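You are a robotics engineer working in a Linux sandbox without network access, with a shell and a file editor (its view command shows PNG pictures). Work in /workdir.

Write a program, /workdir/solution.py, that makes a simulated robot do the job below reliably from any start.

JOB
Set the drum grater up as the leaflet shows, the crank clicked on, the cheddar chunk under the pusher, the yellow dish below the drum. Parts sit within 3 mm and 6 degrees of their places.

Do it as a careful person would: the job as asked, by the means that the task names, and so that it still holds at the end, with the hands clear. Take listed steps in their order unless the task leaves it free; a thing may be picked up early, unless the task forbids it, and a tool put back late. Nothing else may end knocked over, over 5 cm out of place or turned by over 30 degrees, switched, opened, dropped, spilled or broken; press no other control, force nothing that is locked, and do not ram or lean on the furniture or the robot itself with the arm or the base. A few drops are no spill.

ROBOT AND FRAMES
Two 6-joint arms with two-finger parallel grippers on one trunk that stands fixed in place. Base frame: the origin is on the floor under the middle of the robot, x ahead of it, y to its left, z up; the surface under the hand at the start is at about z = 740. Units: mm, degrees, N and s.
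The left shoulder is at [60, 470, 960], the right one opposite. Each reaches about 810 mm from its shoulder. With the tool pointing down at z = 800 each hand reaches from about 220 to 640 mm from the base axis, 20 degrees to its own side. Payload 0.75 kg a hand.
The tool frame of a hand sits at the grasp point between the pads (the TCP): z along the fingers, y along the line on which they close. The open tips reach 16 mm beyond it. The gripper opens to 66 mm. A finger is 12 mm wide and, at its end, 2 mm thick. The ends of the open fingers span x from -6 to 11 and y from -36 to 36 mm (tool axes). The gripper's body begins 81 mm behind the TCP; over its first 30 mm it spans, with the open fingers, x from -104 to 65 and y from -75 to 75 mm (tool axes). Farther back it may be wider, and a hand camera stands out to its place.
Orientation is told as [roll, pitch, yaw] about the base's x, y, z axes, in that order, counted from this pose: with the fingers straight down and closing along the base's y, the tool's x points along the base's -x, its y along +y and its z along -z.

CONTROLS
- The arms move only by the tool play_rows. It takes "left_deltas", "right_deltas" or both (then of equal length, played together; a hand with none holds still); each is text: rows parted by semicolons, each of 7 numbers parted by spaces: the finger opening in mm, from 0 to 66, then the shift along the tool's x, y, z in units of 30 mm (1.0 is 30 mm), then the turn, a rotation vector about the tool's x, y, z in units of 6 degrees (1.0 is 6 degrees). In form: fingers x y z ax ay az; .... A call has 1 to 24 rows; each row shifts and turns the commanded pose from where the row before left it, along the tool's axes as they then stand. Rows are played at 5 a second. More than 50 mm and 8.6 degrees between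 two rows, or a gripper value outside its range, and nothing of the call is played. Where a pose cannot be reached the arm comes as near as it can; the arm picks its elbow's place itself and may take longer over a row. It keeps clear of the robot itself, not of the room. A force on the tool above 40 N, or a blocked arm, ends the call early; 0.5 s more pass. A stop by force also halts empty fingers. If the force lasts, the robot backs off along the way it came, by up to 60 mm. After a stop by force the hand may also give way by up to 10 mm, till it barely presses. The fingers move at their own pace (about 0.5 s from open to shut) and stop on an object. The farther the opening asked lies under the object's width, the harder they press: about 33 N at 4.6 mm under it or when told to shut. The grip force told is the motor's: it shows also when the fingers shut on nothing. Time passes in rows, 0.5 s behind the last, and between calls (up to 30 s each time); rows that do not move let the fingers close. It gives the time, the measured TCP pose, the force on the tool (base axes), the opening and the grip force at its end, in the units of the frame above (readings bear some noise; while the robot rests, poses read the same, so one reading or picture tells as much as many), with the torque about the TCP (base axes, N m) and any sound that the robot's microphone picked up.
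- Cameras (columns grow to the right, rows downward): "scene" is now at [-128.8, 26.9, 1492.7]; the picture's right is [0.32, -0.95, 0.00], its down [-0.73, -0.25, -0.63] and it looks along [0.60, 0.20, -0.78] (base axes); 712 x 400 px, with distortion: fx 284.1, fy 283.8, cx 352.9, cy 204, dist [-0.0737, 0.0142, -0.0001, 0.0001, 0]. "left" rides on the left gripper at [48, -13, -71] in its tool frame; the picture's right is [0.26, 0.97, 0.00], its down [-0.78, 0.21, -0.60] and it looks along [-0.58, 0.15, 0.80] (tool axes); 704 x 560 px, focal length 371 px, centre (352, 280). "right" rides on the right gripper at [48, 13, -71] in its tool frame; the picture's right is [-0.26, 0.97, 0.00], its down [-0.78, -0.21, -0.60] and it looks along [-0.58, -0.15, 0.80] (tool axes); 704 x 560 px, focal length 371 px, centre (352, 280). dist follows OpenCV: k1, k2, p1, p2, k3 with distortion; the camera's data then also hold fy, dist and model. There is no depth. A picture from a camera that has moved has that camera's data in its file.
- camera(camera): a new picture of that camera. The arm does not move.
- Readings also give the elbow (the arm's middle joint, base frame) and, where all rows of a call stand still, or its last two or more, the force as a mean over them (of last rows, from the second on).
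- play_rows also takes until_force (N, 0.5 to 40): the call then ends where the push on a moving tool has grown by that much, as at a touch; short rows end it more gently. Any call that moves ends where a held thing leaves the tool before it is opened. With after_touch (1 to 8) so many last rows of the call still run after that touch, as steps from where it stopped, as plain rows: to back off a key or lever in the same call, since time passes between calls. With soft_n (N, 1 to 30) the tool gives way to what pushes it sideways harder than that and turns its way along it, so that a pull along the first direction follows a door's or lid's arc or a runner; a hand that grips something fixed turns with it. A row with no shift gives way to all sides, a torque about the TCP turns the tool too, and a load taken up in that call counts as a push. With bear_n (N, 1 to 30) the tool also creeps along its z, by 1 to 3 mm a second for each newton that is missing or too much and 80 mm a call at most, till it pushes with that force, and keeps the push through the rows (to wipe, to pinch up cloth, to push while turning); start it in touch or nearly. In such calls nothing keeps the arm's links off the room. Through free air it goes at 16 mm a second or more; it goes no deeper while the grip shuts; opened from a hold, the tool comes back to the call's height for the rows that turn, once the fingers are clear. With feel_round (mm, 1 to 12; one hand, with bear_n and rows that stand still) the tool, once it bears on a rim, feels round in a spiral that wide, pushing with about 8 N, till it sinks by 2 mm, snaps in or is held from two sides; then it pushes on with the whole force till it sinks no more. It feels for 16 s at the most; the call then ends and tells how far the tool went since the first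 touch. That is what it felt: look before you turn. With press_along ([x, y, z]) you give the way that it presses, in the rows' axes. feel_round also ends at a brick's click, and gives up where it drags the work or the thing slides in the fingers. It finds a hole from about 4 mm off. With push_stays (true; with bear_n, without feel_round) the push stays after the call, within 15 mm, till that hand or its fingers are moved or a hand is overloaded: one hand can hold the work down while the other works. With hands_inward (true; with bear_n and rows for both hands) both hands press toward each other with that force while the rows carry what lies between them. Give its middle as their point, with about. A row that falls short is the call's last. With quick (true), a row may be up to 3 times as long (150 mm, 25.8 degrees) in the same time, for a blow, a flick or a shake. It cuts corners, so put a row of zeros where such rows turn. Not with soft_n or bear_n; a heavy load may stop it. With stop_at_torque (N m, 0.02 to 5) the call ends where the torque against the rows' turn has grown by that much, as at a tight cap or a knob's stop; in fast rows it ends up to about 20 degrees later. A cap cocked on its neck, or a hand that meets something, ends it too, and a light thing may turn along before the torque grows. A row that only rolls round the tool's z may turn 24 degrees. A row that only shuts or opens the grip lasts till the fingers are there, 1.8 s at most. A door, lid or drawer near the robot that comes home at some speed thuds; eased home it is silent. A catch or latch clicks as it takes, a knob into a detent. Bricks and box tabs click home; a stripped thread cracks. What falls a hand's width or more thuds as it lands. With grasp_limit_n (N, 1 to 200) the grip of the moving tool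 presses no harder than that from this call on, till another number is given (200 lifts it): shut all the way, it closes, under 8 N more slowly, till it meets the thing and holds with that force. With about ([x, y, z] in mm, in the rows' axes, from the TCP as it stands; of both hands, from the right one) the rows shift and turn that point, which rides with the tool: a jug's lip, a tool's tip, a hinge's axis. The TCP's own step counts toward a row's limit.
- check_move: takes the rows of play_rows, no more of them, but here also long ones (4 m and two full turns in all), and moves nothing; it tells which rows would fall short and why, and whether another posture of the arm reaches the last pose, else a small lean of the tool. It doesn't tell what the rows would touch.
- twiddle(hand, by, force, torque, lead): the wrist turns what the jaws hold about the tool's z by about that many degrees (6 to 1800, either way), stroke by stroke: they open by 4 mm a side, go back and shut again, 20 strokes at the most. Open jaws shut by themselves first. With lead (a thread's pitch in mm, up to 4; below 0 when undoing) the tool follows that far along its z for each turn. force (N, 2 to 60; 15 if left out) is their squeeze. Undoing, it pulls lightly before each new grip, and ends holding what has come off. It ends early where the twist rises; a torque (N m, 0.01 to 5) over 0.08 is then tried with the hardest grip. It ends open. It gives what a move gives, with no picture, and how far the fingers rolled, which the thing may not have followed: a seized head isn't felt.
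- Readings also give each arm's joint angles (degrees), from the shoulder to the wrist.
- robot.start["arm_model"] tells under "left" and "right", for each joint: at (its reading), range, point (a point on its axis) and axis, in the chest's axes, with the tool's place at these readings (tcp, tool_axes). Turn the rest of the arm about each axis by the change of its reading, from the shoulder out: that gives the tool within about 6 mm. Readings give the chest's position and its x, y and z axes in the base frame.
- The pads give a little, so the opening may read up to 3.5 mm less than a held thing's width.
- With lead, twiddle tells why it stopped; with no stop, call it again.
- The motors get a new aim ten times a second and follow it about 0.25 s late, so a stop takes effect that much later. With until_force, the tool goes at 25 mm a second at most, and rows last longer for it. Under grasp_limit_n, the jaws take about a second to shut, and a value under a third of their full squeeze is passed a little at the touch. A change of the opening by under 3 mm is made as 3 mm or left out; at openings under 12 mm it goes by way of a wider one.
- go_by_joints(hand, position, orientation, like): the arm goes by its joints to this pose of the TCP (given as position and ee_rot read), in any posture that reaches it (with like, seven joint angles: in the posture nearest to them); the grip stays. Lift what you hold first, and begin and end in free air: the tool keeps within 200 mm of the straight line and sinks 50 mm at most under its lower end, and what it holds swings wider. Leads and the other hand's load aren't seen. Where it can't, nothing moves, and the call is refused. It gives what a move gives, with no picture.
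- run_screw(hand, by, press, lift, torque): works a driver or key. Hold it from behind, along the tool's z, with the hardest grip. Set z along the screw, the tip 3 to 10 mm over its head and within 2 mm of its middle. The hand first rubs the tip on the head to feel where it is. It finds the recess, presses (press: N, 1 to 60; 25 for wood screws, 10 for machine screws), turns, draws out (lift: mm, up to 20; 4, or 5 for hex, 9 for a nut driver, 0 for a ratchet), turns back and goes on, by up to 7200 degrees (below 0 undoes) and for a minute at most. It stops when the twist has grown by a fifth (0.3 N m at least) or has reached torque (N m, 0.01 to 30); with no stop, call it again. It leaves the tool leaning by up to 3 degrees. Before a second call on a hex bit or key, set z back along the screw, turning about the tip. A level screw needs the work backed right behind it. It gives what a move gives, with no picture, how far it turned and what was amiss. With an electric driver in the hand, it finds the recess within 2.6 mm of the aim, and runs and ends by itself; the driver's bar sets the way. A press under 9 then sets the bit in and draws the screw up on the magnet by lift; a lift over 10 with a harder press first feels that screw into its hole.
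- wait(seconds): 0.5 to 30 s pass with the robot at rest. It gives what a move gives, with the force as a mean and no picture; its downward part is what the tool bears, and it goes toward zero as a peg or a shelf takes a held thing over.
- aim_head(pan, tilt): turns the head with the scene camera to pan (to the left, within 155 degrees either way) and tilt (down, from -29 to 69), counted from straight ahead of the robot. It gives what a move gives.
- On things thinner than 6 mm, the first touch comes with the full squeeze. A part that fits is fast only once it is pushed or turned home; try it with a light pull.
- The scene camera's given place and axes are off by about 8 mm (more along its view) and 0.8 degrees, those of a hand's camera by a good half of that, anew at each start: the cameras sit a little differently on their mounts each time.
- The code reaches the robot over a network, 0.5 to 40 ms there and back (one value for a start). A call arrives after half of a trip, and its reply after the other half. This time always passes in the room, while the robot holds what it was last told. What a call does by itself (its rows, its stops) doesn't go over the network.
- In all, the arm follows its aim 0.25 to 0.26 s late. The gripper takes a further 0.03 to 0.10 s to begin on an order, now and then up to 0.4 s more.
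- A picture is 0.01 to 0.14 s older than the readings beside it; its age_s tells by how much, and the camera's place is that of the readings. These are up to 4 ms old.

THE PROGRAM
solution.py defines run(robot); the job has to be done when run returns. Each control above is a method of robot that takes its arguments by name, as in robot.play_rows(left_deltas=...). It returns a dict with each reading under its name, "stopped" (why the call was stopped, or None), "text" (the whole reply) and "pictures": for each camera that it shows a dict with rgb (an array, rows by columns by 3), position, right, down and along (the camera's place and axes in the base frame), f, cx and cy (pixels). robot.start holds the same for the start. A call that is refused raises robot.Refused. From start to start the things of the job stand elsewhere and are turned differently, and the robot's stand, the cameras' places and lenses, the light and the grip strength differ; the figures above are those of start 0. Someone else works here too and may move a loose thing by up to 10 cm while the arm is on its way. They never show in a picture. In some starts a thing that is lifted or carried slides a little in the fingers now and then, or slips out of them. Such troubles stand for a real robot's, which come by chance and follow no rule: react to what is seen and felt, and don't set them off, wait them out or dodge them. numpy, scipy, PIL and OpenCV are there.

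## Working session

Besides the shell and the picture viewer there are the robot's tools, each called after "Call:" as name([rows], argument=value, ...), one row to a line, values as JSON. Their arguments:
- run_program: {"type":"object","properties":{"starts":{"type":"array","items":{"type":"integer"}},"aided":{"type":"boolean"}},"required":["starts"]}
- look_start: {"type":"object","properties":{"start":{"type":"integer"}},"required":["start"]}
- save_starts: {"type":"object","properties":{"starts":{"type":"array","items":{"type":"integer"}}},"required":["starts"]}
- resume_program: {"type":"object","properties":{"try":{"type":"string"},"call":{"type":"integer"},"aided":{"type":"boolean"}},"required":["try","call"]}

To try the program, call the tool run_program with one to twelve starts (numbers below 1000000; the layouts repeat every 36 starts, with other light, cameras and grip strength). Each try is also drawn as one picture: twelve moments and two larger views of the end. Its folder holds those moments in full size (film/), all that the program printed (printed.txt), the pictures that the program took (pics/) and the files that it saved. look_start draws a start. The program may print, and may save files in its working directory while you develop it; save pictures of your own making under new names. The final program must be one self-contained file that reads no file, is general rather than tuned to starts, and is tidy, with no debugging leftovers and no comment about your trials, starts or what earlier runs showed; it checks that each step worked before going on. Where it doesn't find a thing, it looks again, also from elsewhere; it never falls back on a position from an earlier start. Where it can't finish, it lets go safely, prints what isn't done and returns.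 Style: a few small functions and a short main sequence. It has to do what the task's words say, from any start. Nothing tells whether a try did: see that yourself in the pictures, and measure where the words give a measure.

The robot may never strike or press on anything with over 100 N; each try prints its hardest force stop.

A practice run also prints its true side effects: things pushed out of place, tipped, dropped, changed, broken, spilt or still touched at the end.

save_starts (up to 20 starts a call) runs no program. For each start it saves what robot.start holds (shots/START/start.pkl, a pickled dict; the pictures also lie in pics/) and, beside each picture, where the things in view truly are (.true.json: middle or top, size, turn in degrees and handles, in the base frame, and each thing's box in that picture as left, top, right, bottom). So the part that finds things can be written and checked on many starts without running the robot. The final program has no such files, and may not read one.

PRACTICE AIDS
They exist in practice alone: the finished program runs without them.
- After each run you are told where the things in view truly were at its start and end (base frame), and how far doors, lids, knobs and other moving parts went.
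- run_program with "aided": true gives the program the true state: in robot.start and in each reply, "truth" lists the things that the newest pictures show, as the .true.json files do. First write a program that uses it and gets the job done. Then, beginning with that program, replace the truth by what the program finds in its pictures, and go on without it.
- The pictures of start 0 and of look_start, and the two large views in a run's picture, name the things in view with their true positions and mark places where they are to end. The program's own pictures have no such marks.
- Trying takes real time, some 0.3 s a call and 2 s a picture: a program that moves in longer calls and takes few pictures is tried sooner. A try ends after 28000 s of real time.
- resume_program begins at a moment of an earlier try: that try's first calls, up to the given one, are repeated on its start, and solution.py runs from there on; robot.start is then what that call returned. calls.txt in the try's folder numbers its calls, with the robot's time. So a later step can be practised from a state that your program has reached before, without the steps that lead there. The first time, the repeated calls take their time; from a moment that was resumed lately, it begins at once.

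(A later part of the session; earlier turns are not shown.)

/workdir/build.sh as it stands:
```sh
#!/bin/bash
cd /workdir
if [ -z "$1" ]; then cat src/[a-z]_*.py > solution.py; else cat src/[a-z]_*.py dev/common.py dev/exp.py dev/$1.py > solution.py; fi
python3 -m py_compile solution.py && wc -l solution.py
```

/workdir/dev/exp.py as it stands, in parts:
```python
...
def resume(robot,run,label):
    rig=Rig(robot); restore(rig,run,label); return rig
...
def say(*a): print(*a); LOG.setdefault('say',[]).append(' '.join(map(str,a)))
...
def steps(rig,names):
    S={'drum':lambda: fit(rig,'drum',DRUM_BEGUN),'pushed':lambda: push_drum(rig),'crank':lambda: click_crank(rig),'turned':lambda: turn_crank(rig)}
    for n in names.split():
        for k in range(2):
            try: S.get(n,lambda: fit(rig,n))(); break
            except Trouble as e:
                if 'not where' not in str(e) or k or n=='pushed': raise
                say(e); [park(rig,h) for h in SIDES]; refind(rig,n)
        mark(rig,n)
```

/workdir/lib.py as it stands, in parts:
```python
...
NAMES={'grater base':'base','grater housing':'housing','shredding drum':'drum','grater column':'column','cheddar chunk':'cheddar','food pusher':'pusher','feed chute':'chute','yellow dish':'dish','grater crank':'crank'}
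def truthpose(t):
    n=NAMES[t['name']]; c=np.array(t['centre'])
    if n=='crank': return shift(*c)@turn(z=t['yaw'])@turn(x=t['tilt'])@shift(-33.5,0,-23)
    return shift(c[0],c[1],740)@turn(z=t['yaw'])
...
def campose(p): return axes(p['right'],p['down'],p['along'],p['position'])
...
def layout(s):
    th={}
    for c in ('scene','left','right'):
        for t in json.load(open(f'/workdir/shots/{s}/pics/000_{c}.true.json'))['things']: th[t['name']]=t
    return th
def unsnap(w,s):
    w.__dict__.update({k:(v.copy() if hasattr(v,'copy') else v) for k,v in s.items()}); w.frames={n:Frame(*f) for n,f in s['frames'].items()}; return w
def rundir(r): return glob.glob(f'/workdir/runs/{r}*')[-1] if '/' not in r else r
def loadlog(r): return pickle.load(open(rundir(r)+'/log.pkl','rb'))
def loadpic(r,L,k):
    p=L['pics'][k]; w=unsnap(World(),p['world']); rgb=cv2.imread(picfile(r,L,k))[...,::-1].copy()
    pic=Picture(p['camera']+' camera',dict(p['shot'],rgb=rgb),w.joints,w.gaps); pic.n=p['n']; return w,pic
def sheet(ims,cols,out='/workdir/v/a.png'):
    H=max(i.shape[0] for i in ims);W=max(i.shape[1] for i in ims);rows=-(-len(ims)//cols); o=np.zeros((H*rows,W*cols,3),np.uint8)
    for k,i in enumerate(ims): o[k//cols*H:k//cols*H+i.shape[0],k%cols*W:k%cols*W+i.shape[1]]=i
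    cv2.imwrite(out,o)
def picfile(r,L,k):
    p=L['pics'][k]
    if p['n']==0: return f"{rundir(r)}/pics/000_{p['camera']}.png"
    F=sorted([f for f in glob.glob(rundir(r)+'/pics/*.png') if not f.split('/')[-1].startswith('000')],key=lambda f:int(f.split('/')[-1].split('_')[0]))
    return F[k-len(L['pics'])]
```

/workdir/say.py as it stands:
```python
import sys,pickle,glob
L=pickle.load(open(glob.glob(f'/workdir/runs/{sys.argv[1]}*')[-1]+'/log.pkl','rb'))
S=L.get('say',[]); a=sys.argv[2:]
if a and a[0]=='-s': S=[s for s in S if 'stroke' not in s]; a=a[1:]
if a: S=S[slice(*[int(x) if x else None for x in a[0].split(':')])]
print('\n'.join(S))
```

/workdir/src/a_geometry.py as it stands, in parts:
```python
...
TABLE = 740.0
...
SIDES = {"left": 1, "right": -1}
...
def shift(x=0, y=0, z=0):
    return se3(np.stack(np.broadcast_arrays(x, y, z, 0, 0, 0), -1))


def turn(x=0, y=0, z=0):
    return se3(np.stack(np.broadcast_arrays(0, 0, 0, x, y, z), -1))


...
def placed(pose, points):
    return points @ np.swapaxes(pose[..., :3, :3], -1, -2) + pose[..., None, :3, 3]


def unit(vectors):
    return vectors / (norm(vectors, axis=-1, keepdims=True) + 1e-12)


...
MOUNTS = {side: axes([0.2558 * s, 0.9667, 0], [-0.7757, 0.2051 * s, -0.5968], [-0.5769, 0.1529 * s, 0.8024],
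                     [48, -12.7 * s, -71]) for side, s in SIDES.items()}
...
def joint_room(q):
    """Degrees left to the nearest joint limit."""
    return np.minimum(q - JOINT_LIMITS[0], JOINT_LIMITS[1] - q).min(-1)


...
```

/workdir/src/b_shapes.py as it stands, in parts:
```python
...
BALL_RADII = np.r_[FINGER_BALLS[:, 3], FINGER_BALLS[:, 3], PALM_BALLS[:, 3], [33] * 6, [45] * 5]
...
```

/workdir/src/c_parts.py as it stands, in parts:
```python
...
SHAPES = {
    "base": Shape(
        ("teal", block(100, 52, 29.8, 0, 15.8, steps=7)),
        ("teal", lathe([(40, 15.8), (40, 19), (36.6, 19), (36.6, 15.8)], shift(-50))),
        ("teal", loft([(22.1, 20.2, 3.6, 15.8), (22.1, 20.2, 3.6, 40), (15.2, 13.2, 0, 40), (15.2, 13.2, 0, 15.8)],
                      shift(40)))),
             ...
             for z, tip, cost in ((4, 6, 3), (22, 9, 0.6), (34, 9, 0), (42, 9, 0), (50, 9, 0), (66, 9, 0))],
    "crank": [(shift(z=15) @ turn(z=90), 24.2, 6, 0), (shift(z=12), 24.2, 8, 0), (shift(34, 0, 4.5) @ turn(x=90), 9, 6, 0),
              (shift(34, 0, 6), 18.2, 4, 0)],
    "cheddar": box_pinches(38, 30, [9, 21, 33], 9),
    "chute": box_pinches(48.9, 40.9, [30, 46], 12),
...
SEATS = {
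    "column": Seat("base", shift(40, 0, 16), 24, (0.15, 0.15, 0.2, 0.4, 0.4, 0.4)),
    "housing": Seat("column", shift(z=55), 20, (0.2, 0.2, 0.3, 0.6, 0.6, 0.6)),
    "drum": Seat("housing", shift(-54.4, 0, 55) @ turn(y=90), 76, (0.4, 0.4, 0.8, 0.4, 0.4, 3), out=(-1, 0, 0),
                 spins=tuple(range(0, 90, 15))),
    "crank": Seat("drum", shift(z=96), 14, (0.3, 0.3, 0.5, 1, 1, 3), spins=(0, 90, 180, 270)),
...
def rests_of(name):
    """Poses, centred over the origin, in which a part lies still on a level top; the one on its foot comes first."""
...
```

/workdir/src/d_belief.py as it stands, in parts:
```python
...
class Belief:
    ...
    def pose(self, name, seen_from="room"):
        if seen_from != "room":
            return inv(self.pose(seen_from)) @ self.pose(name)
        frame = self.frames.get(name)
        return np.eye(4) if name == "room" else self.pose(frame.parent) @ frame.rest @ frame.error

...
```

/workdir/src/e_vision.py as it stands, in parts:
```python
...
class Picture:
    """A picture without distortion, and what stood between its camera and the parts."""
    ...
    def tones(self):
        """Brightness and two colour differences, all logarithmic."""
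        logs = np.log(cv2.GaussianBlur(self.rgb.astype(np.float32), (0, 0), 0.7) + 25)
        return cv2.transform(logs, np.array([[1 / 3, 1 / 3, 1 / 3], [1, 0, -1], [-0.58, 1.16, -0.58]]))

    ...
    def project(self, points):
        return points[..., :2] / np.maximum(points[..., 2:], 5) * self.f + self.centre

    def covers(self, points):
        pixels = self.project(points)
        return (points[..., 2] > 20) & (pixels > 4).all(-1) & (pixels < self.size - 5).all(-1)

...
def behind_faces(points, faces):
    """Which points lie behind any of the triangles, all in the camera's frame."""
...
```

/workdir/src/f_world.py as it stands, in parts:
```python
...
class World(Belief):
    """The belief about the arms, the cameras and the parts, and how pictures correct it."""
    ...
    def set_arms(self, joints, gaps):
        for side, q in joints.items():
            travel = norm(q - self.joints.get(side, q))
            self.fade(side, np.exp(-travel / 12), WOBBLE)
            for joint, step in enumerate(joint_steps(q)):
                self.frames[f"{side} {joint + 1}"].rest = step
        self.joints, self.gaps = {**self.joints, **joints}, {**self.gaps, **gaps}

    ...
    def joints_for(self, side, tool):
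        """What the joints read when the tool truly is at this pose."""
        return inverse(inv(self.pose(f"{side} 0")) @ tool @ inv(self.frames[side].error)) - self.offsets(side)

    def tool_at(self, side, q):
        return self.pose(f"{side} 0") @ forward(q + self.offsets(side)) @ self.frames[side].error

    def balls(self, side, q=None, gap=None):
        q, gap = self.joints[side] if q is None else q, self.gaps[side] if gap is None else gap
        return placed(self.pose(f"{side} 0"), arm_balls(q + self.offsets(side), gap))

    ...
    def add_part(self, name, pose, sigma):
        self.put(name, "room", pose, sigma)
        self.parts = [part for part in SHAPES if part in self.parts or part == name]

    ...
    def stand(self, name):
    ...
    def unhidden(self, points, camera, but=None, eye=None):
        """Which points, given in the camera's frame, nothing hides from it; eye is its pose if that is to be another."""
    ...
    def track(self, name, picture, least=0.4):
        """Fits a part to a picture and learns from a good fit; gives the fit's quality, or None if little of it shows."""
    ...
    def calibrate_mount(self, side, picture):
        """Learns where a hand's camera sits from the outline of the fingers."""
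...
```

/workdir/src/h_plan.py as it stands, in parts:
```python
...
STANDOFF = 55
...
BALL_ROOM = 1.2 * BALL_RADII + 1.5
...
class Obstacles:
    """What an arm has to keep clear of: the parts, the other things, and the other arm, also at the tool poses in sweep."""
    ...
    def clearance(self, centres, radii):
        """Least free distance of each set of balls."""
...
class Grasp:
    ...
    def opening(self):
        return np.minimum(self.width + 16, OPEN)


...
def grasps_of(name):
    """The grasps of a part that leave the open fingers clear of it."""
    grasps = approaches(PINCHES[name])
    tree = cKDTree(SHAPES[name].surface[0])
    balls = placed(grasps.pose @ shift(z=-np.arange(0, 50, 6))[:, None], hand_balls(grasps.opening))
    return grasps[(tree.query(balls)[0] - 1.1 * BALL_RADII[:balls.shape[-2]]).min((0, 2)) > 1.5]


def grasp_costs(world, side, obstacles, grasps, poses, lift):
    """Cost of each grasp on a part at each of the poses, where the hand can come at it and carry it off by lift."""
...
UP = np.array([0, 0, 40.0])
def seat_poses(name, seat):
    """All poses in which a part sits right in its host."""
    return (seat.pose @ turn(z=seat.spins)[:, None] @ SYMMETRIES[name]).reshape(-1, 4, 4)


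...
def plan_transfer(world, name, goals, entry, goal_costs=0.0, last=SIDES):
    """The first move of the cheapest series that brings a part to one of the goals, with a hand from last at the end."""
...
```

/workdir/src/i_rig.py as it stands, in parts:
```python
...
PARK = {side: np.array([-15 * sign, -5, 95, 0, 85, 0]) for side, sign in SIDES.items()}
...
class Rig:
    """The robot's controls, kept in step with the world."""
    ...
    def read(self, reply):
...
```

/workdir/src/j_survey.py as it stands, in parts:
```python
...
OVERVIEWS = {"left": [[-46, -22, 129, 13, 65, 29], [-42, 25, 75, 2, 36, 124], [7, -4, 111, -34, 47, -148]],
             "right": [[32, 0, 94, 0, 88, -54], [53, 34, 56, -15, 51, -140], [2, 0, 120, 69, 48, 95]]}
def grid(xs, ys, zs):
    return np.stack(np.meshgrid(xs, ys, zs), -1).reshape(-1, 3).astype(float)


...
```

View /workdir/runs/020_start51/film.png

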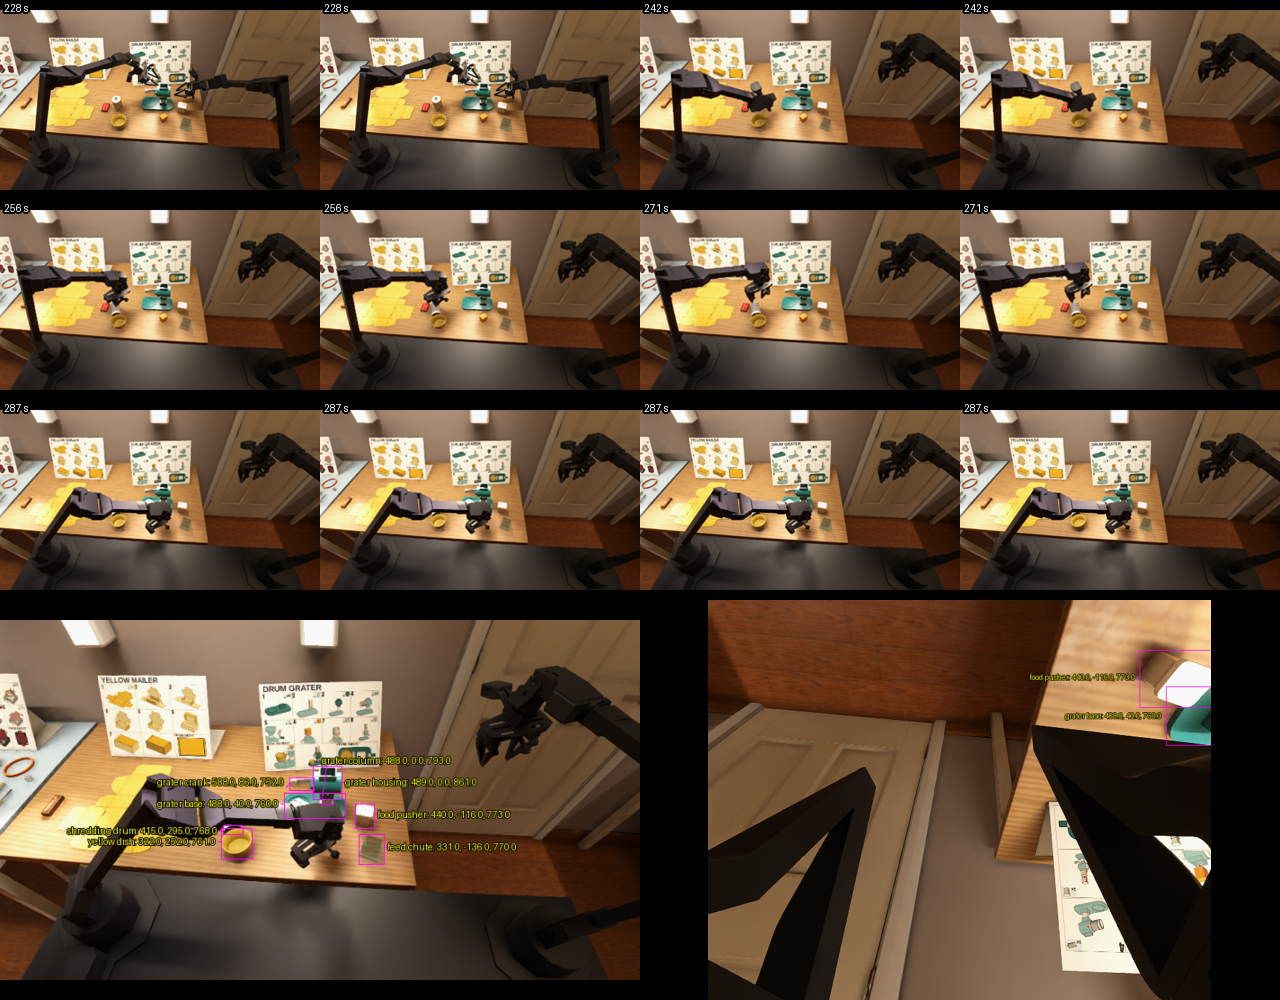

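```bash
cd /workdir && ls runs/020_start51/pics | grep png | tail; ls runs/020_start51/film; python3 - <<'E'
from lib import *
L=loadlog('019')
for n,name,kw,r in L['calls']:
    if n in(118,120): print(n,len(kw['left_deltas'].split(';')),r['text'][:400])
F=sorted(glob.glob('runs/020_start51/film/*.png'))
sheet([cv2.resize(cv2.imread(F[k])[100:300,100:400],None,fx=2,fy=2) for k in (3,4,6)],3)
E
```

```text
170_left.png
173_left.png
00_228s.png
01_228s.png
02_242s.png
03_242s.png
04_256s.png
05_256s.png
06_271s.png
07_271s.png
08_287s.png
09_287s.png
10_287s.png
11_287s.png
118 7 t: 250.8
left_position: [435.9, 285.4, 824.4]
left_ee_rot: [-2.2, -44.0, 46.3]
left_force: [0.4, -0.6, -3.9]
left_wrist_torque: [0.1, -0.12, 0.08]
left_finger_gap: 54.8
left_grip_force: 32.5
left_joint angles: [45.5, 28.5, 0.0, 110.6, -56.6, 56.3, 130.4]
left_elbow: [196.8, 331.0, 1195.1]
right_position: [399.8, -379.6, 1066.9]
right_ee_rot: [0.1, -5.3, 14.9]
right_force: [-0.2, -0.9, -0.9]
right_
120 21 t: 255.7
left_position: [320.3, 74.7, 814.4]
left_ee_rot: [15.0, 44.2, 64.2]
left_force: [-1.1, 1.2, -0.5]
left_wrist_torque: [0.06, 0.07, -0.03]
left_finger_gap: 54.8
left_grip_force: 32.7
left_joint angles: [39.1, 41.2, 0.0, 89.2, 50.5, 68.1, 69.4]
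left_elbow: [247.9, 317.0, 1147.0]
right_position: [399.8, -379.5, 1066.9]
right_ee_rot: [0.1, -5.3, 14.9]
right_force: [-0.7, 0.3, 0.1]
right_wrist_
```

View /workdir/v/a.png

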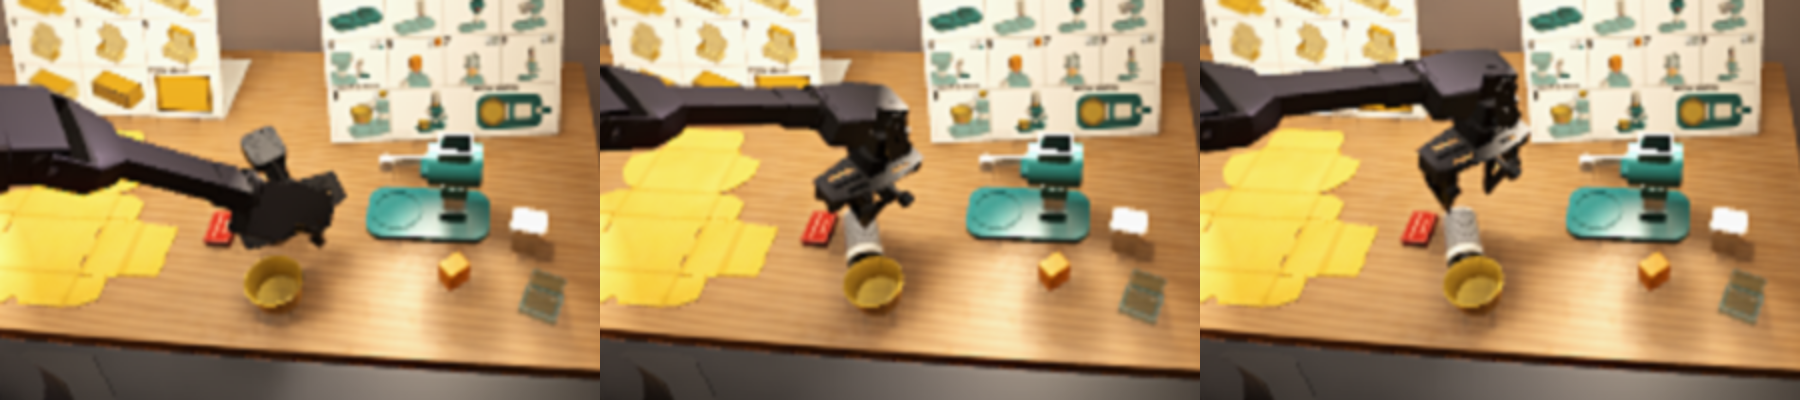

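```bash
cd /workdir && cat > dev/e4.py <<'E'
def dev(robot):
    rig=resume(robot,'017_start51','housing'); w=rig.world
    w.fixtures=np.r_[w.fixtures,grid(np.arange(404,470,6),np.arange(349,395,6),757)]
    steps(rig,'drum crank turned cheddar chute pusher dish')
E
sed -i "s/S={'drum':lambda: fit(rig,'drum',DRUM_BEGUN),/S={/" dev/exp.py
cat >> dev/exp.py <<'E'
_play=Rig.play
def play(self,rows,**o):
    try: _play(self,rows,**o)
    finally:
        extra=[l for l in self.reply['text'].split('\n') if not l.startswith(('t:','left_','right_','chest','head'))]
        if extra or self.reply['stopped']: say(f'[{self.robot.n}]',self.reply['stopped'],'|'.join(extra)[:300])
Rig.play=play
E
./build.sh e4; python3 - <<'E'
from lib import *
L=loadlog('019')
print(L['calls'][1][3]['text'][-420:]); print(L['calls'][1][3].keys())
E
```

```text
1499 solution.py
[0.1, -5.3, 14.9]
right_force: [0.0, -0.9, -0.3]
right_wrist_torque: [0.05, -0.02, 0.02]
right_finger_gap: 66.0
right_grip_force: 0.0
right_joint angles: [14.8, -5.0, 0.0, 94.7, 0.1, 85.1, -0.1]
right_elbow: [92.2, -462.1, 1264.1]
left joints allow a turn about the tool's z of: [300.0, -40.0]
chest position: [0.1, -0.2, 960.0]
chest axes: [[1.0, 0.0, 0.0], [0.0, 1.0, 0.0], [0.0, 0.0, 1.0]]
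head pan, tilt: [4.0, 49.9]
dict_keys(['stopped', 'text', 't', 'left_position', 'left_ee_rot', 'left_force', 'left_wrist_torque', 'left_finger_gap', 'left_grip_force', 'left_joint angles', 'left_elbow', 'right_position', 'right_ee_rot', 'right_force', 'right_wrist_torque', 'right_finger_gap', 'right_grip_force', 'right_joint angles', 'right_elbow', "left joints allow a turn about the tool's z of", 'chest position', 'chest axes', 'head pan, tilt'])
```

```bash
cd /workdir && sed -i "s/l.startswith(('t:','left_','right_','chest','head'))/l.startswith(('t:','left_','right_','chest','head','left joints','right joints'))/" dev/exp.py && ./build.sh e4
```

```text
1499 solution.py
```

Call:
resume_program(try="017_start51", call=109, aided=true)

```text
start 51: the program ran to its end; ended at 353 s after 62 calls; force stops 0; side effects: none; picture: runs/021_start51/film.png
truly, at the start (base frame, mm): grater base middle [488.0, 40.0, 760.0], turned -89.0 degrees; grater column middle [361.0, 92.0, 777.0], turned 131.0 degrees; grater housing middle [546.0, 244.0, 790.0], turned 116.0 degrees; shredding drum middle [441.0, 283.0, 795.0], turned -107.0 degrees; cheddar chunk middle [370.0, -7.0, 761.0], turned -49.0 degrees; feed chute middle [331.0, -136.0, 770.0], turned -110.0 degrees; food pusher middle [440.0, -116.0, 773.0], turned -102.0 degrees; yellow dish middle [324.0, 251.0, 761.0], turned -103.0 degrees; grater crank middle [588.0, 86.0, 752.0], turned -81.0 degrees; cinnamon tin middle [435.0, 370.0, 748.0], turned 0.0 degrees; yellow mailer right inner wall middle [391.0, 477.0, 741.0], turned to 0.0 degrees (shut 90.0, open 0.0); yellow mailer right wall top middle [391.0, 509.0, 741.0], turned to 0.0 degrees (shut 90.0, open 0.0); yellow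 mailer right outer wall middle [391.0, 542.0, 741.0], turned to -0.0 degrees (shut 90.0, open 0.0); yellow mailer right front ear middle [308.0, 551.0, 741.0], turned to -0.0 degrees (shut 90.0, open 0.0); yellow mailer right back ear middle [473.0, 551.0, 741.0], turned to 0.0 degrees (shut 90.0, open 0.0)
truly, at the end (base frame, mm): grater base middle [488.0, 40.0, 760.0], turned -89.0 degrees; grater column middle [489.0, 0.0, 793.0], turned 91.0 degrees; grater housing middle [489.0, -1.0, 861.0], turned -89.0 degrees; shredding drum middle [489.0, -1.0, 865.0], turned -179.0 degrees; cheddar chunk middle [370.0, -7.0, 761.0], turned -49.0 degrees; feed chute middle [331.0, -136.0, 770.0], turned -110.0 degrees; food pusher middle [440.0, -116.0, 773.0], turned -102.0 degrees; yellow dish middle [324.0, 251.0, 761.0], turned -103.0 degrees; grater crank middle [588.0, 86.0, 752.0], turned -81.0 degrees; leaflet middle [771.0, 33.0, 873.0], turned -83.0 degrees; cinnamon tin middle [435.0, 370.0, 748.0], turned 0.0 degrees
truly, parts that move: yellow mailer right inner wall turns from 90 (shut) to 0 (open) degrees: 0 at the start, 0 to 0 on the way, 0 at the end; yellow mailer right wall top turns from 90 (shut) to 0 (open) degrees: 0 at the start, 0 to 0 on the way, 0 at the end; yellow mailer right outer wall turns from 90 (shut) to 0 (open) degrees: -0 at the start, -0 to -0 on the way, -0 at the end; yellow mailer right front ear turns from 90 (shut) to 0 (open) degrees: -0 at the start, -0 to -0 on the way, -0 at the end; yellow mailer right back ear turns from 90 (shut) to 0 (open) degrees: 0 at the start, 0 to 0 on the way, 0 at the end; yellow mailer right lid wing turns from 90 (shut) to 0 (open) degrees: 0 at the start, 0 to 0 on the way, 0 at the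 end
[171 t=352] drum
Traceback (most recent call last):
  File "solution.py", line 1443, in run
    try: dev(spy)
         ~~~^^^^^
  File "solution.py", line 1499, in dev
    steps(rig,'drum crank turned cheddar chute pusher dish')
    ~~~~~^^^^^^^^^^^^^^^^^^^^^^^^^^^^^^^^^^^^^^^^^^^^^^^^^^^
  File "solution.py", line 1484, in steps
    try: S.get(n,lambda: fit(rig,n))(); break
         ~~~~~~~~~~~~~~~~~~~~~~~~~~~^^
  File "solution.py", line 1481, in <lambda>
    S={'pushed':lambda: push_drum(rig),'crank':lambda: click_crank(rig),'turned':lambda: turn_crank(rig)}
                                                       ~~~~~~~~~~~^^^^^
  File "solution.py", line 1344, in click_crank
    crank = fetch(rig, "crank", SEATS["crank"], last=[shaft_side])
  File "solution.py", line 1201, in fetch
    move = plan_transfer(world, name, host @ poses, host[:3, :3] @ seat.entry, costs, last)
  File "solution.py", line 1467, in g
    r=f(*a,**k); after(r,*a,**k); return r
  File "solution.py", line 952, in plan_transfer
    raise Trouble(f"no way to take the {name} and bring it there")
<run_path>.Trouble: no way to take the crank and bring it there
```

```bash
cd /workdir && python3 say.py 021 | cut -c1-130; cat > t.py <<'E'
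from lib import *
L=loadlog('021'); m=[m for m in L['marks'] if m['label']=='drum'][0]; w=unsnap(World(),m['world']); w.fixtures=m['fixtures']
name='crank'; s=SEATS[name]; host=w.pose(s.host); goals=host@seat_poses(name,s); entry=host[:3,:3]@s.entry
g=grasps_of(name); around=Obstacles(w,[name]); print(len(g.cost), np.unique(g.width,return_counts=True)); print(w.pose('crank'),rests_of('crank')[:,2,:3])
for side in SIDES:
    c=grasp_costs(w,side,around,g,w.pose(name)[None],UP)[0]; print(side,'pick',np.isfinite(c).sum(),np.unique(g.width[np.isfinite(c)],return_counts=True))
    c=grasp_costs(w,side,around,g,goals,entry)
    for k in range(4): print(side,'goal',goals[k,:3,0],np.isfinite(c[k]).sum(),c[k].min(),np.unique(g.width[np.isfinite(c[k])],return_counts=True))
E
python3 t.py
```

```text
plan drum left None tilt 45.0 45.0 w 55.6 6.1 -3.5 68.8
 [120] hold drum 54.6 q0.88 -1.4 -0.0 -0.5 0.0 0.5 -0.0
 [122] hold drum 54.6 q0.85 -1.4 -0.0 -0.5 0.0 0.7 0.1
plan drum left 10 tilt 20.0 21.0 w 55.6 10.1 -2.7 4.3
 [139] hold drum 54.6 q0.72 1.9 -0.1 -0.7 -0.0 0.4 -0.4
 [142] hold drum 54.6 q0.80 1.9 -0.1 -1.4 -0.1 0.6 -0.5
 [147] lined 0.9 0.6 -81.6 0.1 0.1 0.0 sd 0.5 0.5 0.3 0.3 0.3 1.0
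  [149] stroke 73.7 F0: 0.6 -0.8 -74.3 0.1 0.0 0.0 | -0.8 1.2 -1.0
  [150] stroke 69.3 F0: 0.3 -1.2 -69.4 0.1 -0.2 0.1 | -2.7 0.8 -1.1
  [151] stroke 64.4 F0: 0.0 -0.4 -64.7 -0.1 -0.1 -0.0 | -7.0 5.5 -2.7
  [152] stroke 59.7 F0: -0.0 0.0 -59.5 0.1 0.0 -0.2 | -5.8 2.7 -0.3
  [153] stroke 54.5 F0: 0.6 -0.3 -55.3 -0.1 0.0 -0.3 | -8.2 5.2 -1.5
  [154] stroke 50.3 F0: 0.6 -0.1 -51.3 -0.1 0.0 -0.3 | -6.4 5.1 -1.6
  [155] stroke 46.3 F0: 1.0 -0.4 -46.3 -0.1 -0.0 -0.2 | -3.9 4.0 -2.1
  [156] stroke 41.3 F0: 0.3 0.2 -42.0 0.0 -0.1 -0.2 | -3.8 3.4 -2.3
  [157] stroke 37.0 F0: 0.6 -0.0 -38.1 0.0 -0.1 -0.2 | -5.4 4.8 -1.0
  [158] stroke 33.1 F0: 0.5 0.1 -34.0 -0.0 -0.1 -0.2 | -7.2 6.0 -1.9
  [159] stroke 29.0 F0: 1.5 -0.2 -29.0 -0.0 -0.1 -0.2 | -7.5 7.2 -2.0
  [160] stroke 24.0 F0: 2.1 -0.4 -25.0 -0.1 -0.2 -0.2 | -10.2 7.8 -2.7
  [161] stroke 20.0 F0: 1.3 -1.0 -21.0 -0.1 -0.2 -0.1 | -7.0 6.0 -1.8
  [162] stroke 16.0 F0: 1.6 -0.1 -17.5 -0.0 -0.2 -0.1 | -8.4 7.5 -2.6
  [163] stroke 12.5 F0: 1.6 -0.9 -13.9 -0.1 -0.1 -0.1 | -7.8 6.6 -1.3
  [164] stroke 8.9 F0: 1.9 -0.5 -10.1 -0.0 -0.1 -0.1 | -6.8 7.1 -2.1
  [165] stroke 5.1 F0: 1.7 0.2 -5.2 0.1 -0.2 0.0 | -3.8 3.0 -1.9
  [166] stroke 0.2 F0: 2.2 -0.2 -1.5 0.0 -0.3 -0.1 | -8.3 9.2 -1.1
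  [167] stroke -1.0 F0: 0.9 -1.6 0.1 0.2 -0.0 0.0 | 3.4 -4.4 -1.0
 [171] seated drum 0.0 0.2 -1.3 0.1 -0.2 -0.1
112 (array([ 9. , 18.2, 24.2]), array([24, 48, 40]))
[[  0.16   0.05  -0.99 605.62]
 [ -0.99  -0.04  -0.16 123.56]
 [ -0.04   1.     0.05 752.25]
 [  0.     0.     0.     1.  ]] [[ 0.    0.    1.  ]
 [-0.05  1.    0.05]
 [-0.05 -1.    0.05]
 [ 0.35  0.   -0.94]]
left pick 0 (array([], dtype=float64), array([], dtype=int64))
left goal [-0.5  -0.01  0.87] 3 1.2235525232365667 (array([18.2]), array([3]))
left goal [-0.87 -0.01 -0.5 ] 0 inf (array([], dtype=float64), array([], dtype=int64))
left goal [ 0.5   0.01 -0.87] 0 inf (array([], dtype=float64), array([], dtype=int64))
left goal [0.87 0.01 0.5 ] 0 inf (array([], dtype=float64), array([], dtype=int64))
right pick 0 (array([], dtype=float64), array([], dtype=int64))
right goal [-0.5  -0.01  0.87] 19 0.7764192367891483 (array([18.2, 24.2]), array([14,  5]))
right goal [-0.87 -0.01 -0.5 ] 6 1.5421878644596718 (array([18.2, 24.2]), array([2, 4]))
right goal [ 0.5   0.01 -0.87] 16 1.0530363260643876 (array([18.2, 24.2]), array([ 6, 10]))
right goal [0.87 0.01 0.5 ] 7 1.6675667773540326 (array([18.2, 24.2]), array([3, 4]))
```

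```bash
cd /workdir && python3 - <<'E'
s=open('src/c_parts.py').read()
old=s[s.index('    "crank": [(shift(z=15)'):s.index('    "cheddar": box_pinches')]
new='''    "crank": [(shift(z=15) @ turn(z=90), 24.2, 6, 0), (shift(z=12), 24.2, 8, 0), (shift(34, 0, 4.5) @ turn(x=90), 9, 6, 0),
              *[(shift(68.2, 0, 34) @ turn(z=angle), 22, 7, 0.5) for angle in range(0, 180, 15)]],
'''
open('src/c_parts.py','w').write(s.replace(old,new))
E
cat >> t.py <<'E'
t=time.time(); T=plan_transfer(w,name,goals,entry,last=['right']); print(T.side,T.goal,T.grasp.width,T.grasp.pose,T.pose,time.time()-t)
E
python3 t.py
```

```text
498 (array([ 9. , 22. , 24.2]), array([ 24, 434,  40]))
[[  0.16   0.05  -0.99 605.62]
 [ -0.99  -0.04  -0.16 123.56]
 [ -0.04   1.     0.05 752.25]
 [  0.     0.     0.     1.  ]] [[ 0.    0.    1.  ]
 [-0.05  1.    0.05]
 [-0.05 -1.    0.05]
 [ 0.35  0.   -0.94]]
left pick 0 (array([], dtype=float64), array([], dtype=int64))
left goal [-0.5  -0.01  0.87] 22 0.3432725288125703 (array([22.]), array([22]))
left goal [-0.87 -0.01 -0.5 ] 7 1.588513865350959 (array([22.]), array([7]))
left goal [ 0.5   0.01 -0.87] 0 inf (array([], dtype=float64), array([], dtype=int64))
left goal [0.87 0.01 0.5 ] 0 inf (array([], dtype=float64), array([], dtype=int64))
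right pick 0 (array([], dtype=float64), array([], dtype=int64))
right goal [-0.5  -0.01  0.87] 143 0.0 (array([22. , 24.2]), array([138,   5]))
right goal [-0.87 -0.01 -0.5 ] 74 0.0 (array([22. , 24.2]), array([70,  4]))
right goal [ 0.5   0.01 -0.87] 34 0.06027708447084516 (array([22. , 24.2]), array([24, 10]))
right goal [0.87 0.01 0.5 ] 94 0.0 (array([22. , 24.2]), array([90,  4]))Traceback (most recent call last):
  File "/workdir/t.py", line 9, in <module>
    t=time.time(); T=plan_transfer(w,name,goals,entry,last=['right']); print(T.side,T.goal,T.grasp.width,T.grasp.pose,T.pose,time.time()-t)
                     ~~~~~~~~~~~~~^^^^^^^^^^^^^^^^^^^^^^^^^^^^^^^^^^^
  File "/workdir/src/h_plan.py", line 219, in plan_transfer
    raise Trouble(f"no way to take the {name} and bring it there")
lib.Trouble: no way to take the crank and bring it there
```

```bash
cd /workdir && cat > t.py <<'E'
from lib import *
L=loadlog('021'); m=[m for m in L['marks'] if m['label']=='drum'][0]; w=unsnap(World(),m['world']); w.fixtures=m['fixtures']
name='crank'; g=grasps_of(name); around=Obstacles(w,[name])
for side in SIDES:
    tools=w.pose(name)@g.pose; st=np.array([tools,tools@shift(z=-STANDOFF),shift(*UP)@tools]); q=w.joints_for(side,st); room=joint_room(q).min(0)
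    ok=np.nonzero((room>0)&(tools[:,2,2]<0.1))[0]; print(side,len(ok))
    R=[]
    for k in ok:
        B=w.balls(side,q[0,k],g.opening[k]); c=np.array([around.clearance(B[i][None,None],BALL_ROOM[i:i+1])[0] for i in range(len(B)-5)]); R.append((c.min(),c.argmin(),room[k],g.width[k],tools[k,:3,2],B[c.argmin()]))
    for r in sorted(R,key=lambda r:-r[0])[:6]: print(*[np.round(x,1) for x in r])
E
python3 t.py
```

```text
left 34
-10.1 1 8.9 22.0 [ 0.3 -0.6 -0.7] [578.9  61.  733. ]
-12.3 1 7.7 22.0 [ 0.4 -0.8 -0.5] [579.6  56.1 730.9]
-12.8 42 5.4 22.0 [ 0.3 -0.4 -0.9] [514.3  67.5 832.2]
-14.8 28 8.2 22.0 [ 0.4 -0.8 -0.5] [540.1 114.1 751.3]
-15.5 32 10.0 22.0 [ 0.5 -0.3 -0.8] [538.3  37.5 862.5]
-15.5 36 9.7 22.0 [ 0.5 -0.3 -0.8] [533.4  35.2 860. ]
right 0
```

```bash
cd /workdir && python3 - <<'E'
from lib import *
for s in (0,15,1,9):
    th=layout(s); print(s,[(k,np.round(t['centre']),np.round(t['size']),round(t.get('yaw',0))) for k,t in th.items() if k not in NAMES and 'mailer ' not in k])
L=loadlog('015'); ims=[]
for k in range(2,9):
    w,p=loadpic('015',L,k); im=p.rgb[...,::-1]; ims.append(cv2.resize(im,(500,int(500*im.shape[0]/im.shape[1]))))
sheet(ims,4)
E
```

```text
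0 [('cinnamon tin', array([485., 320., 748.]), array([62., 42., 17.]), 0)]
15 [('cinnamon tin', array([435., 370., 748.]), array([62., 42., 17.]), 0)]
1 []
9 [('cinnamon tin', array([535., 420., 748.]), array([62., 42., 17.]), 0)]
```

View /workdir/v/a.png

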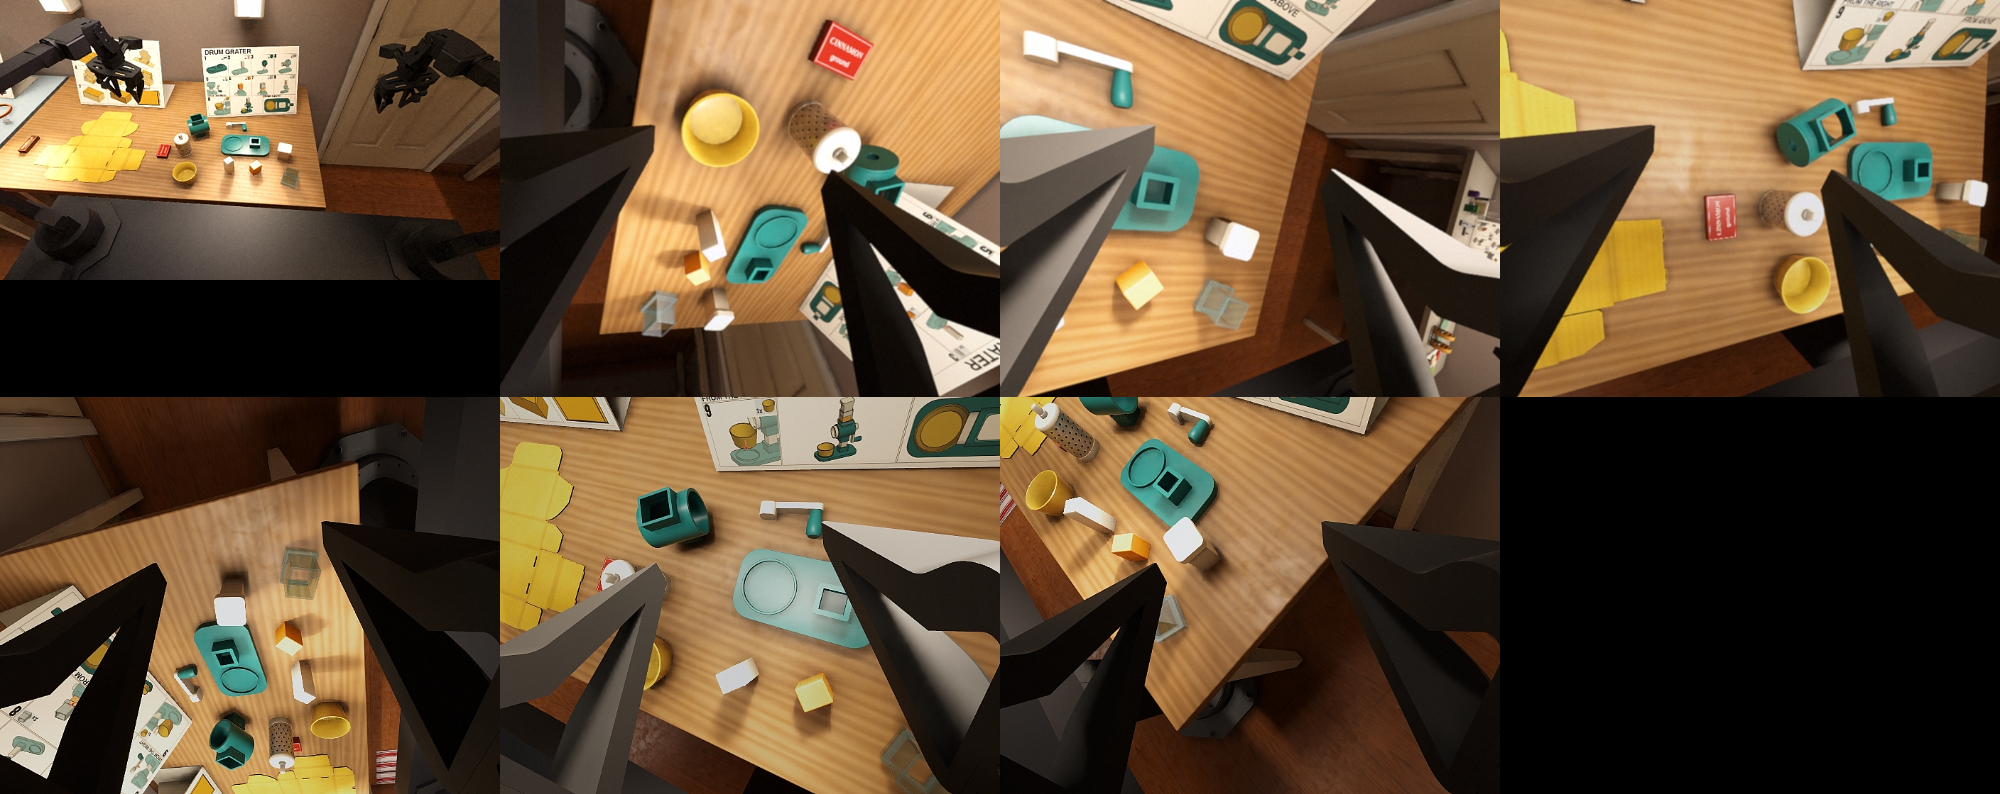

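```bash
cd /workdir && cat >> lib.py <<'E'
def survey(r,n=9):
    """fresh world (mounts calibrated) + overview pictures + truth of a logged run"""
    L=loadlog(r); w=World(); pics=[]
    for k in range(n):
        p=L['pics'][k]; s=p['world']; rgb=cv2.imread(picfile(r,L,k))[...,::-1].copy(); w.set_arms(s['joints'],s['gaps'])
        pic=Picture(p['camera']+' camera',dict(p['shot'],rgb=rgb),w.joints,w.gaps); pic.n=p['n']
        if p['camera']=='scene': w.frames['scene camera'].rest=campose(p['shot'])
        if p['n']==0: w.calibrate_mount(p['camera'],pic)
        else: pics.append(pic)
    return w,pics,layout(int(rundir(r).split('start')[-1])%36),L
SURVEYS=['010_start36','010_start37','010_start38','011_start51','011_start54','011_start59']
E
cat > t.py <<'E'
from lib import *
D={}
for r in SURVEYS:
    w,pics,th,L=survey(r)
    print(r,[p.camera[0] for p in pics],{k:(np.round(t['centre']),np.round(t['size']),round(t['yaw'])) for k,t in L['truth'].items() if 'leaflet' in k}, np.array([np.array(th[k]['centre'])-L['truth'][k]['centre'] for k in NAMES]).__abs__().max())
    for n,t in L['truth'].items():
        if n in NAMES: w.add_part(NAMES[n],truthpose(t),[1]*6); w.stand(NAMES[n])
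    for p in pics:
        w.set_arms(p.joints,p.gaps)
        for n in w.parts: w.track(n,p)
    D[r]=(w,pics,L['truth'])
    for p in pics:
        w.set_arms(p.joints,p.gaps); p.pose=w.pose(p.camera)
pickle.dump({r:({k:v for k,v in w.__dict__.items() if k!='frames'}|{'frames':{n:(f.parent,f.slot,f.rest,f.error) for n,f in w.frames.items()}},) for r,(w,_,_) in D.items()},open('D.pkl','wb'))
import matplotlib; matplotlib.use('Agg')
E
python3 t.py 2>&1 | tail -12; python3 - <<'E'
from lib import *
w=World(); w.set_arms(PARK,{h:66 for h in SIDES})
for h in SIDES:
    for q in [PARK[h]]+OVERVIEWS[h]:
        B=w.balls(h,np.array(q,float)); k=np.argmin(B[:,2]-BALL_RADII); c=w.tool_at(h,np.array(q,float))@MOUNTS[h]; print(h,'lowest',B[k].round(),'cam',c[:3,3].round(),c[:3,2])
E
```

```text
010_start36 ['s', 'l', 'l', 'l', 'r', 'r', 'r'] {'leaflet': (array([815.,  36., 873.]), array([420., 193., 265.]), -104)} 1.0
010_start37 ['s', 'l', 'l', 'l', 'r', 'r', 'r'] {'leaflet': (array([799.,  -2., 873.]), array([420., 193., 265.]), -92)} 0.0
010_start38 ['s', 'l', 'l', 'l', 'r', 'r', 'r'] {'leaflet': (array([750.,  62., 873.]), array([420., 193., 265.]), -95)} 1.0
011_start51 ['s', 'l', 'l', 'l', 'r', 'r', 'r'] {'leaflet': (array([771.,  33., 873.]), array([420., 193., 265.]), -83)} 244.0
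011_start54 ['s', 'l', 'l', 'l', 'r', 'r', 'r'] {'leaflet': (array([749.,  17., 873.]), array([420., 193., 265.]), -84)} 226.0
011_start59 ['s', 'l', 'l', 'l', 'r', 'r', 'r'] {'leaflet': (array([709., -31., 873.]), array([420., 193., 265.]), -86)} 166.0
Traceback (most recent call last):
  File "/workdir/t.py", line 15, in <module>
    import matplotlib; matplotlib.use('Agg')
    ^^^^^^^^^^^^^^^^^
ModuleNotFoundError: No module named 'matplotlib'
left lowest [  55.  471. 1018.] cam [ 344.  381. 1131.] [ 0.66 -0.02 -0.75]
left lowest [240. 312. 957.] cam [ 231.  354. 1044.] [ 0.45 -0.51 -0.73]
left lowest [  78.  454. 1013.] cam [ 523.  120. 1075.] [-0.06 -0.68 -0.73]
left lowest [  56.  470. 1018.] cam [ 493.  476. 1099.] [-0.09 -0.41 -0.91]
right lowest [  55. -471. 1018.] cam [ 344. -381. 1131.] [ 0.66  0.02 -0.75]
right lowest [  60. -470. 1018.] cam [ 345. -329. 1111.] [ 0.17  0.55 -0.82]
right lowest [  80. -444. 1008.] cam [ 482.  -11. 1106.] [-0.06  0.34 -0.94]
right lowest [ 372. -429. 1004.] cam [ 468. -360. 1072.] [-0.08  0.48 -0.87]
```

```bash
cd /workdir && cat >> lib.py <<'E'
def calibrated(r):
    w,pics,th,L=survey(r)
    for n,t in th.items():
        if n in NAMES: w.add_part(NAMES[n],truthpose(t),[1]*6); w.stand(NAMES[n])
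    for p in pics:
        w.set_arms(p.joints,p.gaps)
        for n in w.parts: w.track(n,p)
    return w,pics,th,L
E
cat > t.py <<'E'
from lib import *
S={}; ims=[]
for r in SURVEYS:
    w,pics,th,L=calibrated(r); t=L['truth']['leaflet']
    for p in pics:
        w.set_arms(p.joints,p.gaps); cam=inv(w.pose(p.camera))
        T=placed(cam,grid(np.arange(300,600,12),np.arange(-170,360,12),TABLE)); T=T[p.covers(T)&w.unhidden(T,p.camera)]
        tt=p.read(p.tones[None],0,p.project(T)); ref=np.median(tt,0); S.setdefault('ref',[]).append(ref[None]); S.setdefault('table',[]).append(tt-ref)
        F=placed(cam,np.r_[grid(np.arange(300,600,12),np.arange(-480,-380,12),TABLE),grid(np.arange(190,215,6),np.arange(-150,300,12),TABLE)]); F=F[p.covers(F)&w.unhidden(F,p.camera)]
        S.setdefault('off',[]).append(p.read(p.tones[None],0,p.project(F))-ref)
        for n in w.parts:
            P,o=SHAPES[n].surface; P,o=P[:300],o[:300]; v=cam@w.pose(n); X=placed(v,P)
            k=p.covers(X)&w.unhidden(X,p.camera,n)&~behind_faces(X,placed(v,SHAPES[n].faces))&((unit(X)*(SHAPES[n].normals[o]@v[:3,:3].T)).sum(1)<-.3)
            for c in set(SHAPES[n].colours): S.setdefault(str(c),[]).append(p.read(p.tones[None],0,p.project(X[k&(SHAPES[n].colours[o]==c)]))-ref)
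        if r in SURVEYS[1:4:2] and p in (pics[0],pics[3],pics[5]):
            M=shift(t['centre'][0],t['centre'][1],TABLE)@turn(z=t['yaw'])@shift(0,-96.5); im=p.rgb[...,::-1].copy()
            for a,col in((25,(0,0,255)),(30,(255,0,0))):
                C=placed(cam@M,np.array([[-210,0,0],[210,0,0],[210,265*np.tan(np.radians(a)),265],[-210,265*np.tan(np.radians(a)),265]])); cv2.polylines(im,[(p.project(C)*16).astype(np.int32)],True,col,1,cv2.LINE_AA,4)
            ims.append(im if p is not pics[0] else cv2.resize(im[40:320,400:752],None,fx=2,fy=2))
for k,v in S.items():
    v=np.concatenate(v); print(k,len(v)); print(np.percentile(v,[5,25,50,75,95],axis=0).T)
sheet(ims,3)
E
python3 t.py
```

```text
ref 42
[[4.86 4.99 5.1  5.16 5.28]
 [0.58 0.63 0.66 0.69 0.72]
 [0.03 0.07 0.08 0.09 0.11]]
table 25040
[[-0.4  -0.12  0.    0.1   0.26]
 [-0.31 -0.08  0.    0.06  0.15]
 [-0.05 -0.02  0.    0.01  0.04]]
off 8373
[[-1.66 -1.39 -0.92 -0.54 -0.02]
 [-0.54 -0.34 -0.11  0.19  0.41]
 [-0.19 -0.14 -0.1  -0.07 -0.01]]
teal 6875
[[-1.14 -0.56 -0.2  -0.06  0.24]
 [-1.39 -1.25 -1.09 -0.8  -0.38]
 [ 0.02  0.16  0.27  0.35  0.42]]
yellow 2848
[[-0.78 -0.36 -0.14  0.03  0.28]
 [-0.13  0.25  0.46  0.6   0.72]
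 [ 0.02  0.17  0.28  0.36  0.39]]
white 9845
[[-0.64 -0.24  0.29  0.44  0.54]
 [-0.69 -0.61 -0.47 -0.16  0.07]
 [-0.09 -0.07 -0.06 -0.04 -0.02]]
steel 1055
[[-0.65 -0.49 -0.34 -0.2   0.3 ]
 [-0.55 -0.22 -0.08  0.02  0.12]
 [-0.08 -0.06 -0.04 -0.02  0.01]]
orange 3539
[[-0.93 -0.7  -0.29  0.13  0.41]
 [-0.43  0.13  0.61  0.86  1.05]
 [-0.01  0.09  0.17  0.24  0.35]]
clear 2494
[[-0.72 -0.51 -0.35 -0.01  0.29]
 [-0.59 -0.44 -0.31 -0.18 -0.05]
 [-0.06 -0.02  0.    0.02  0.05]]
```

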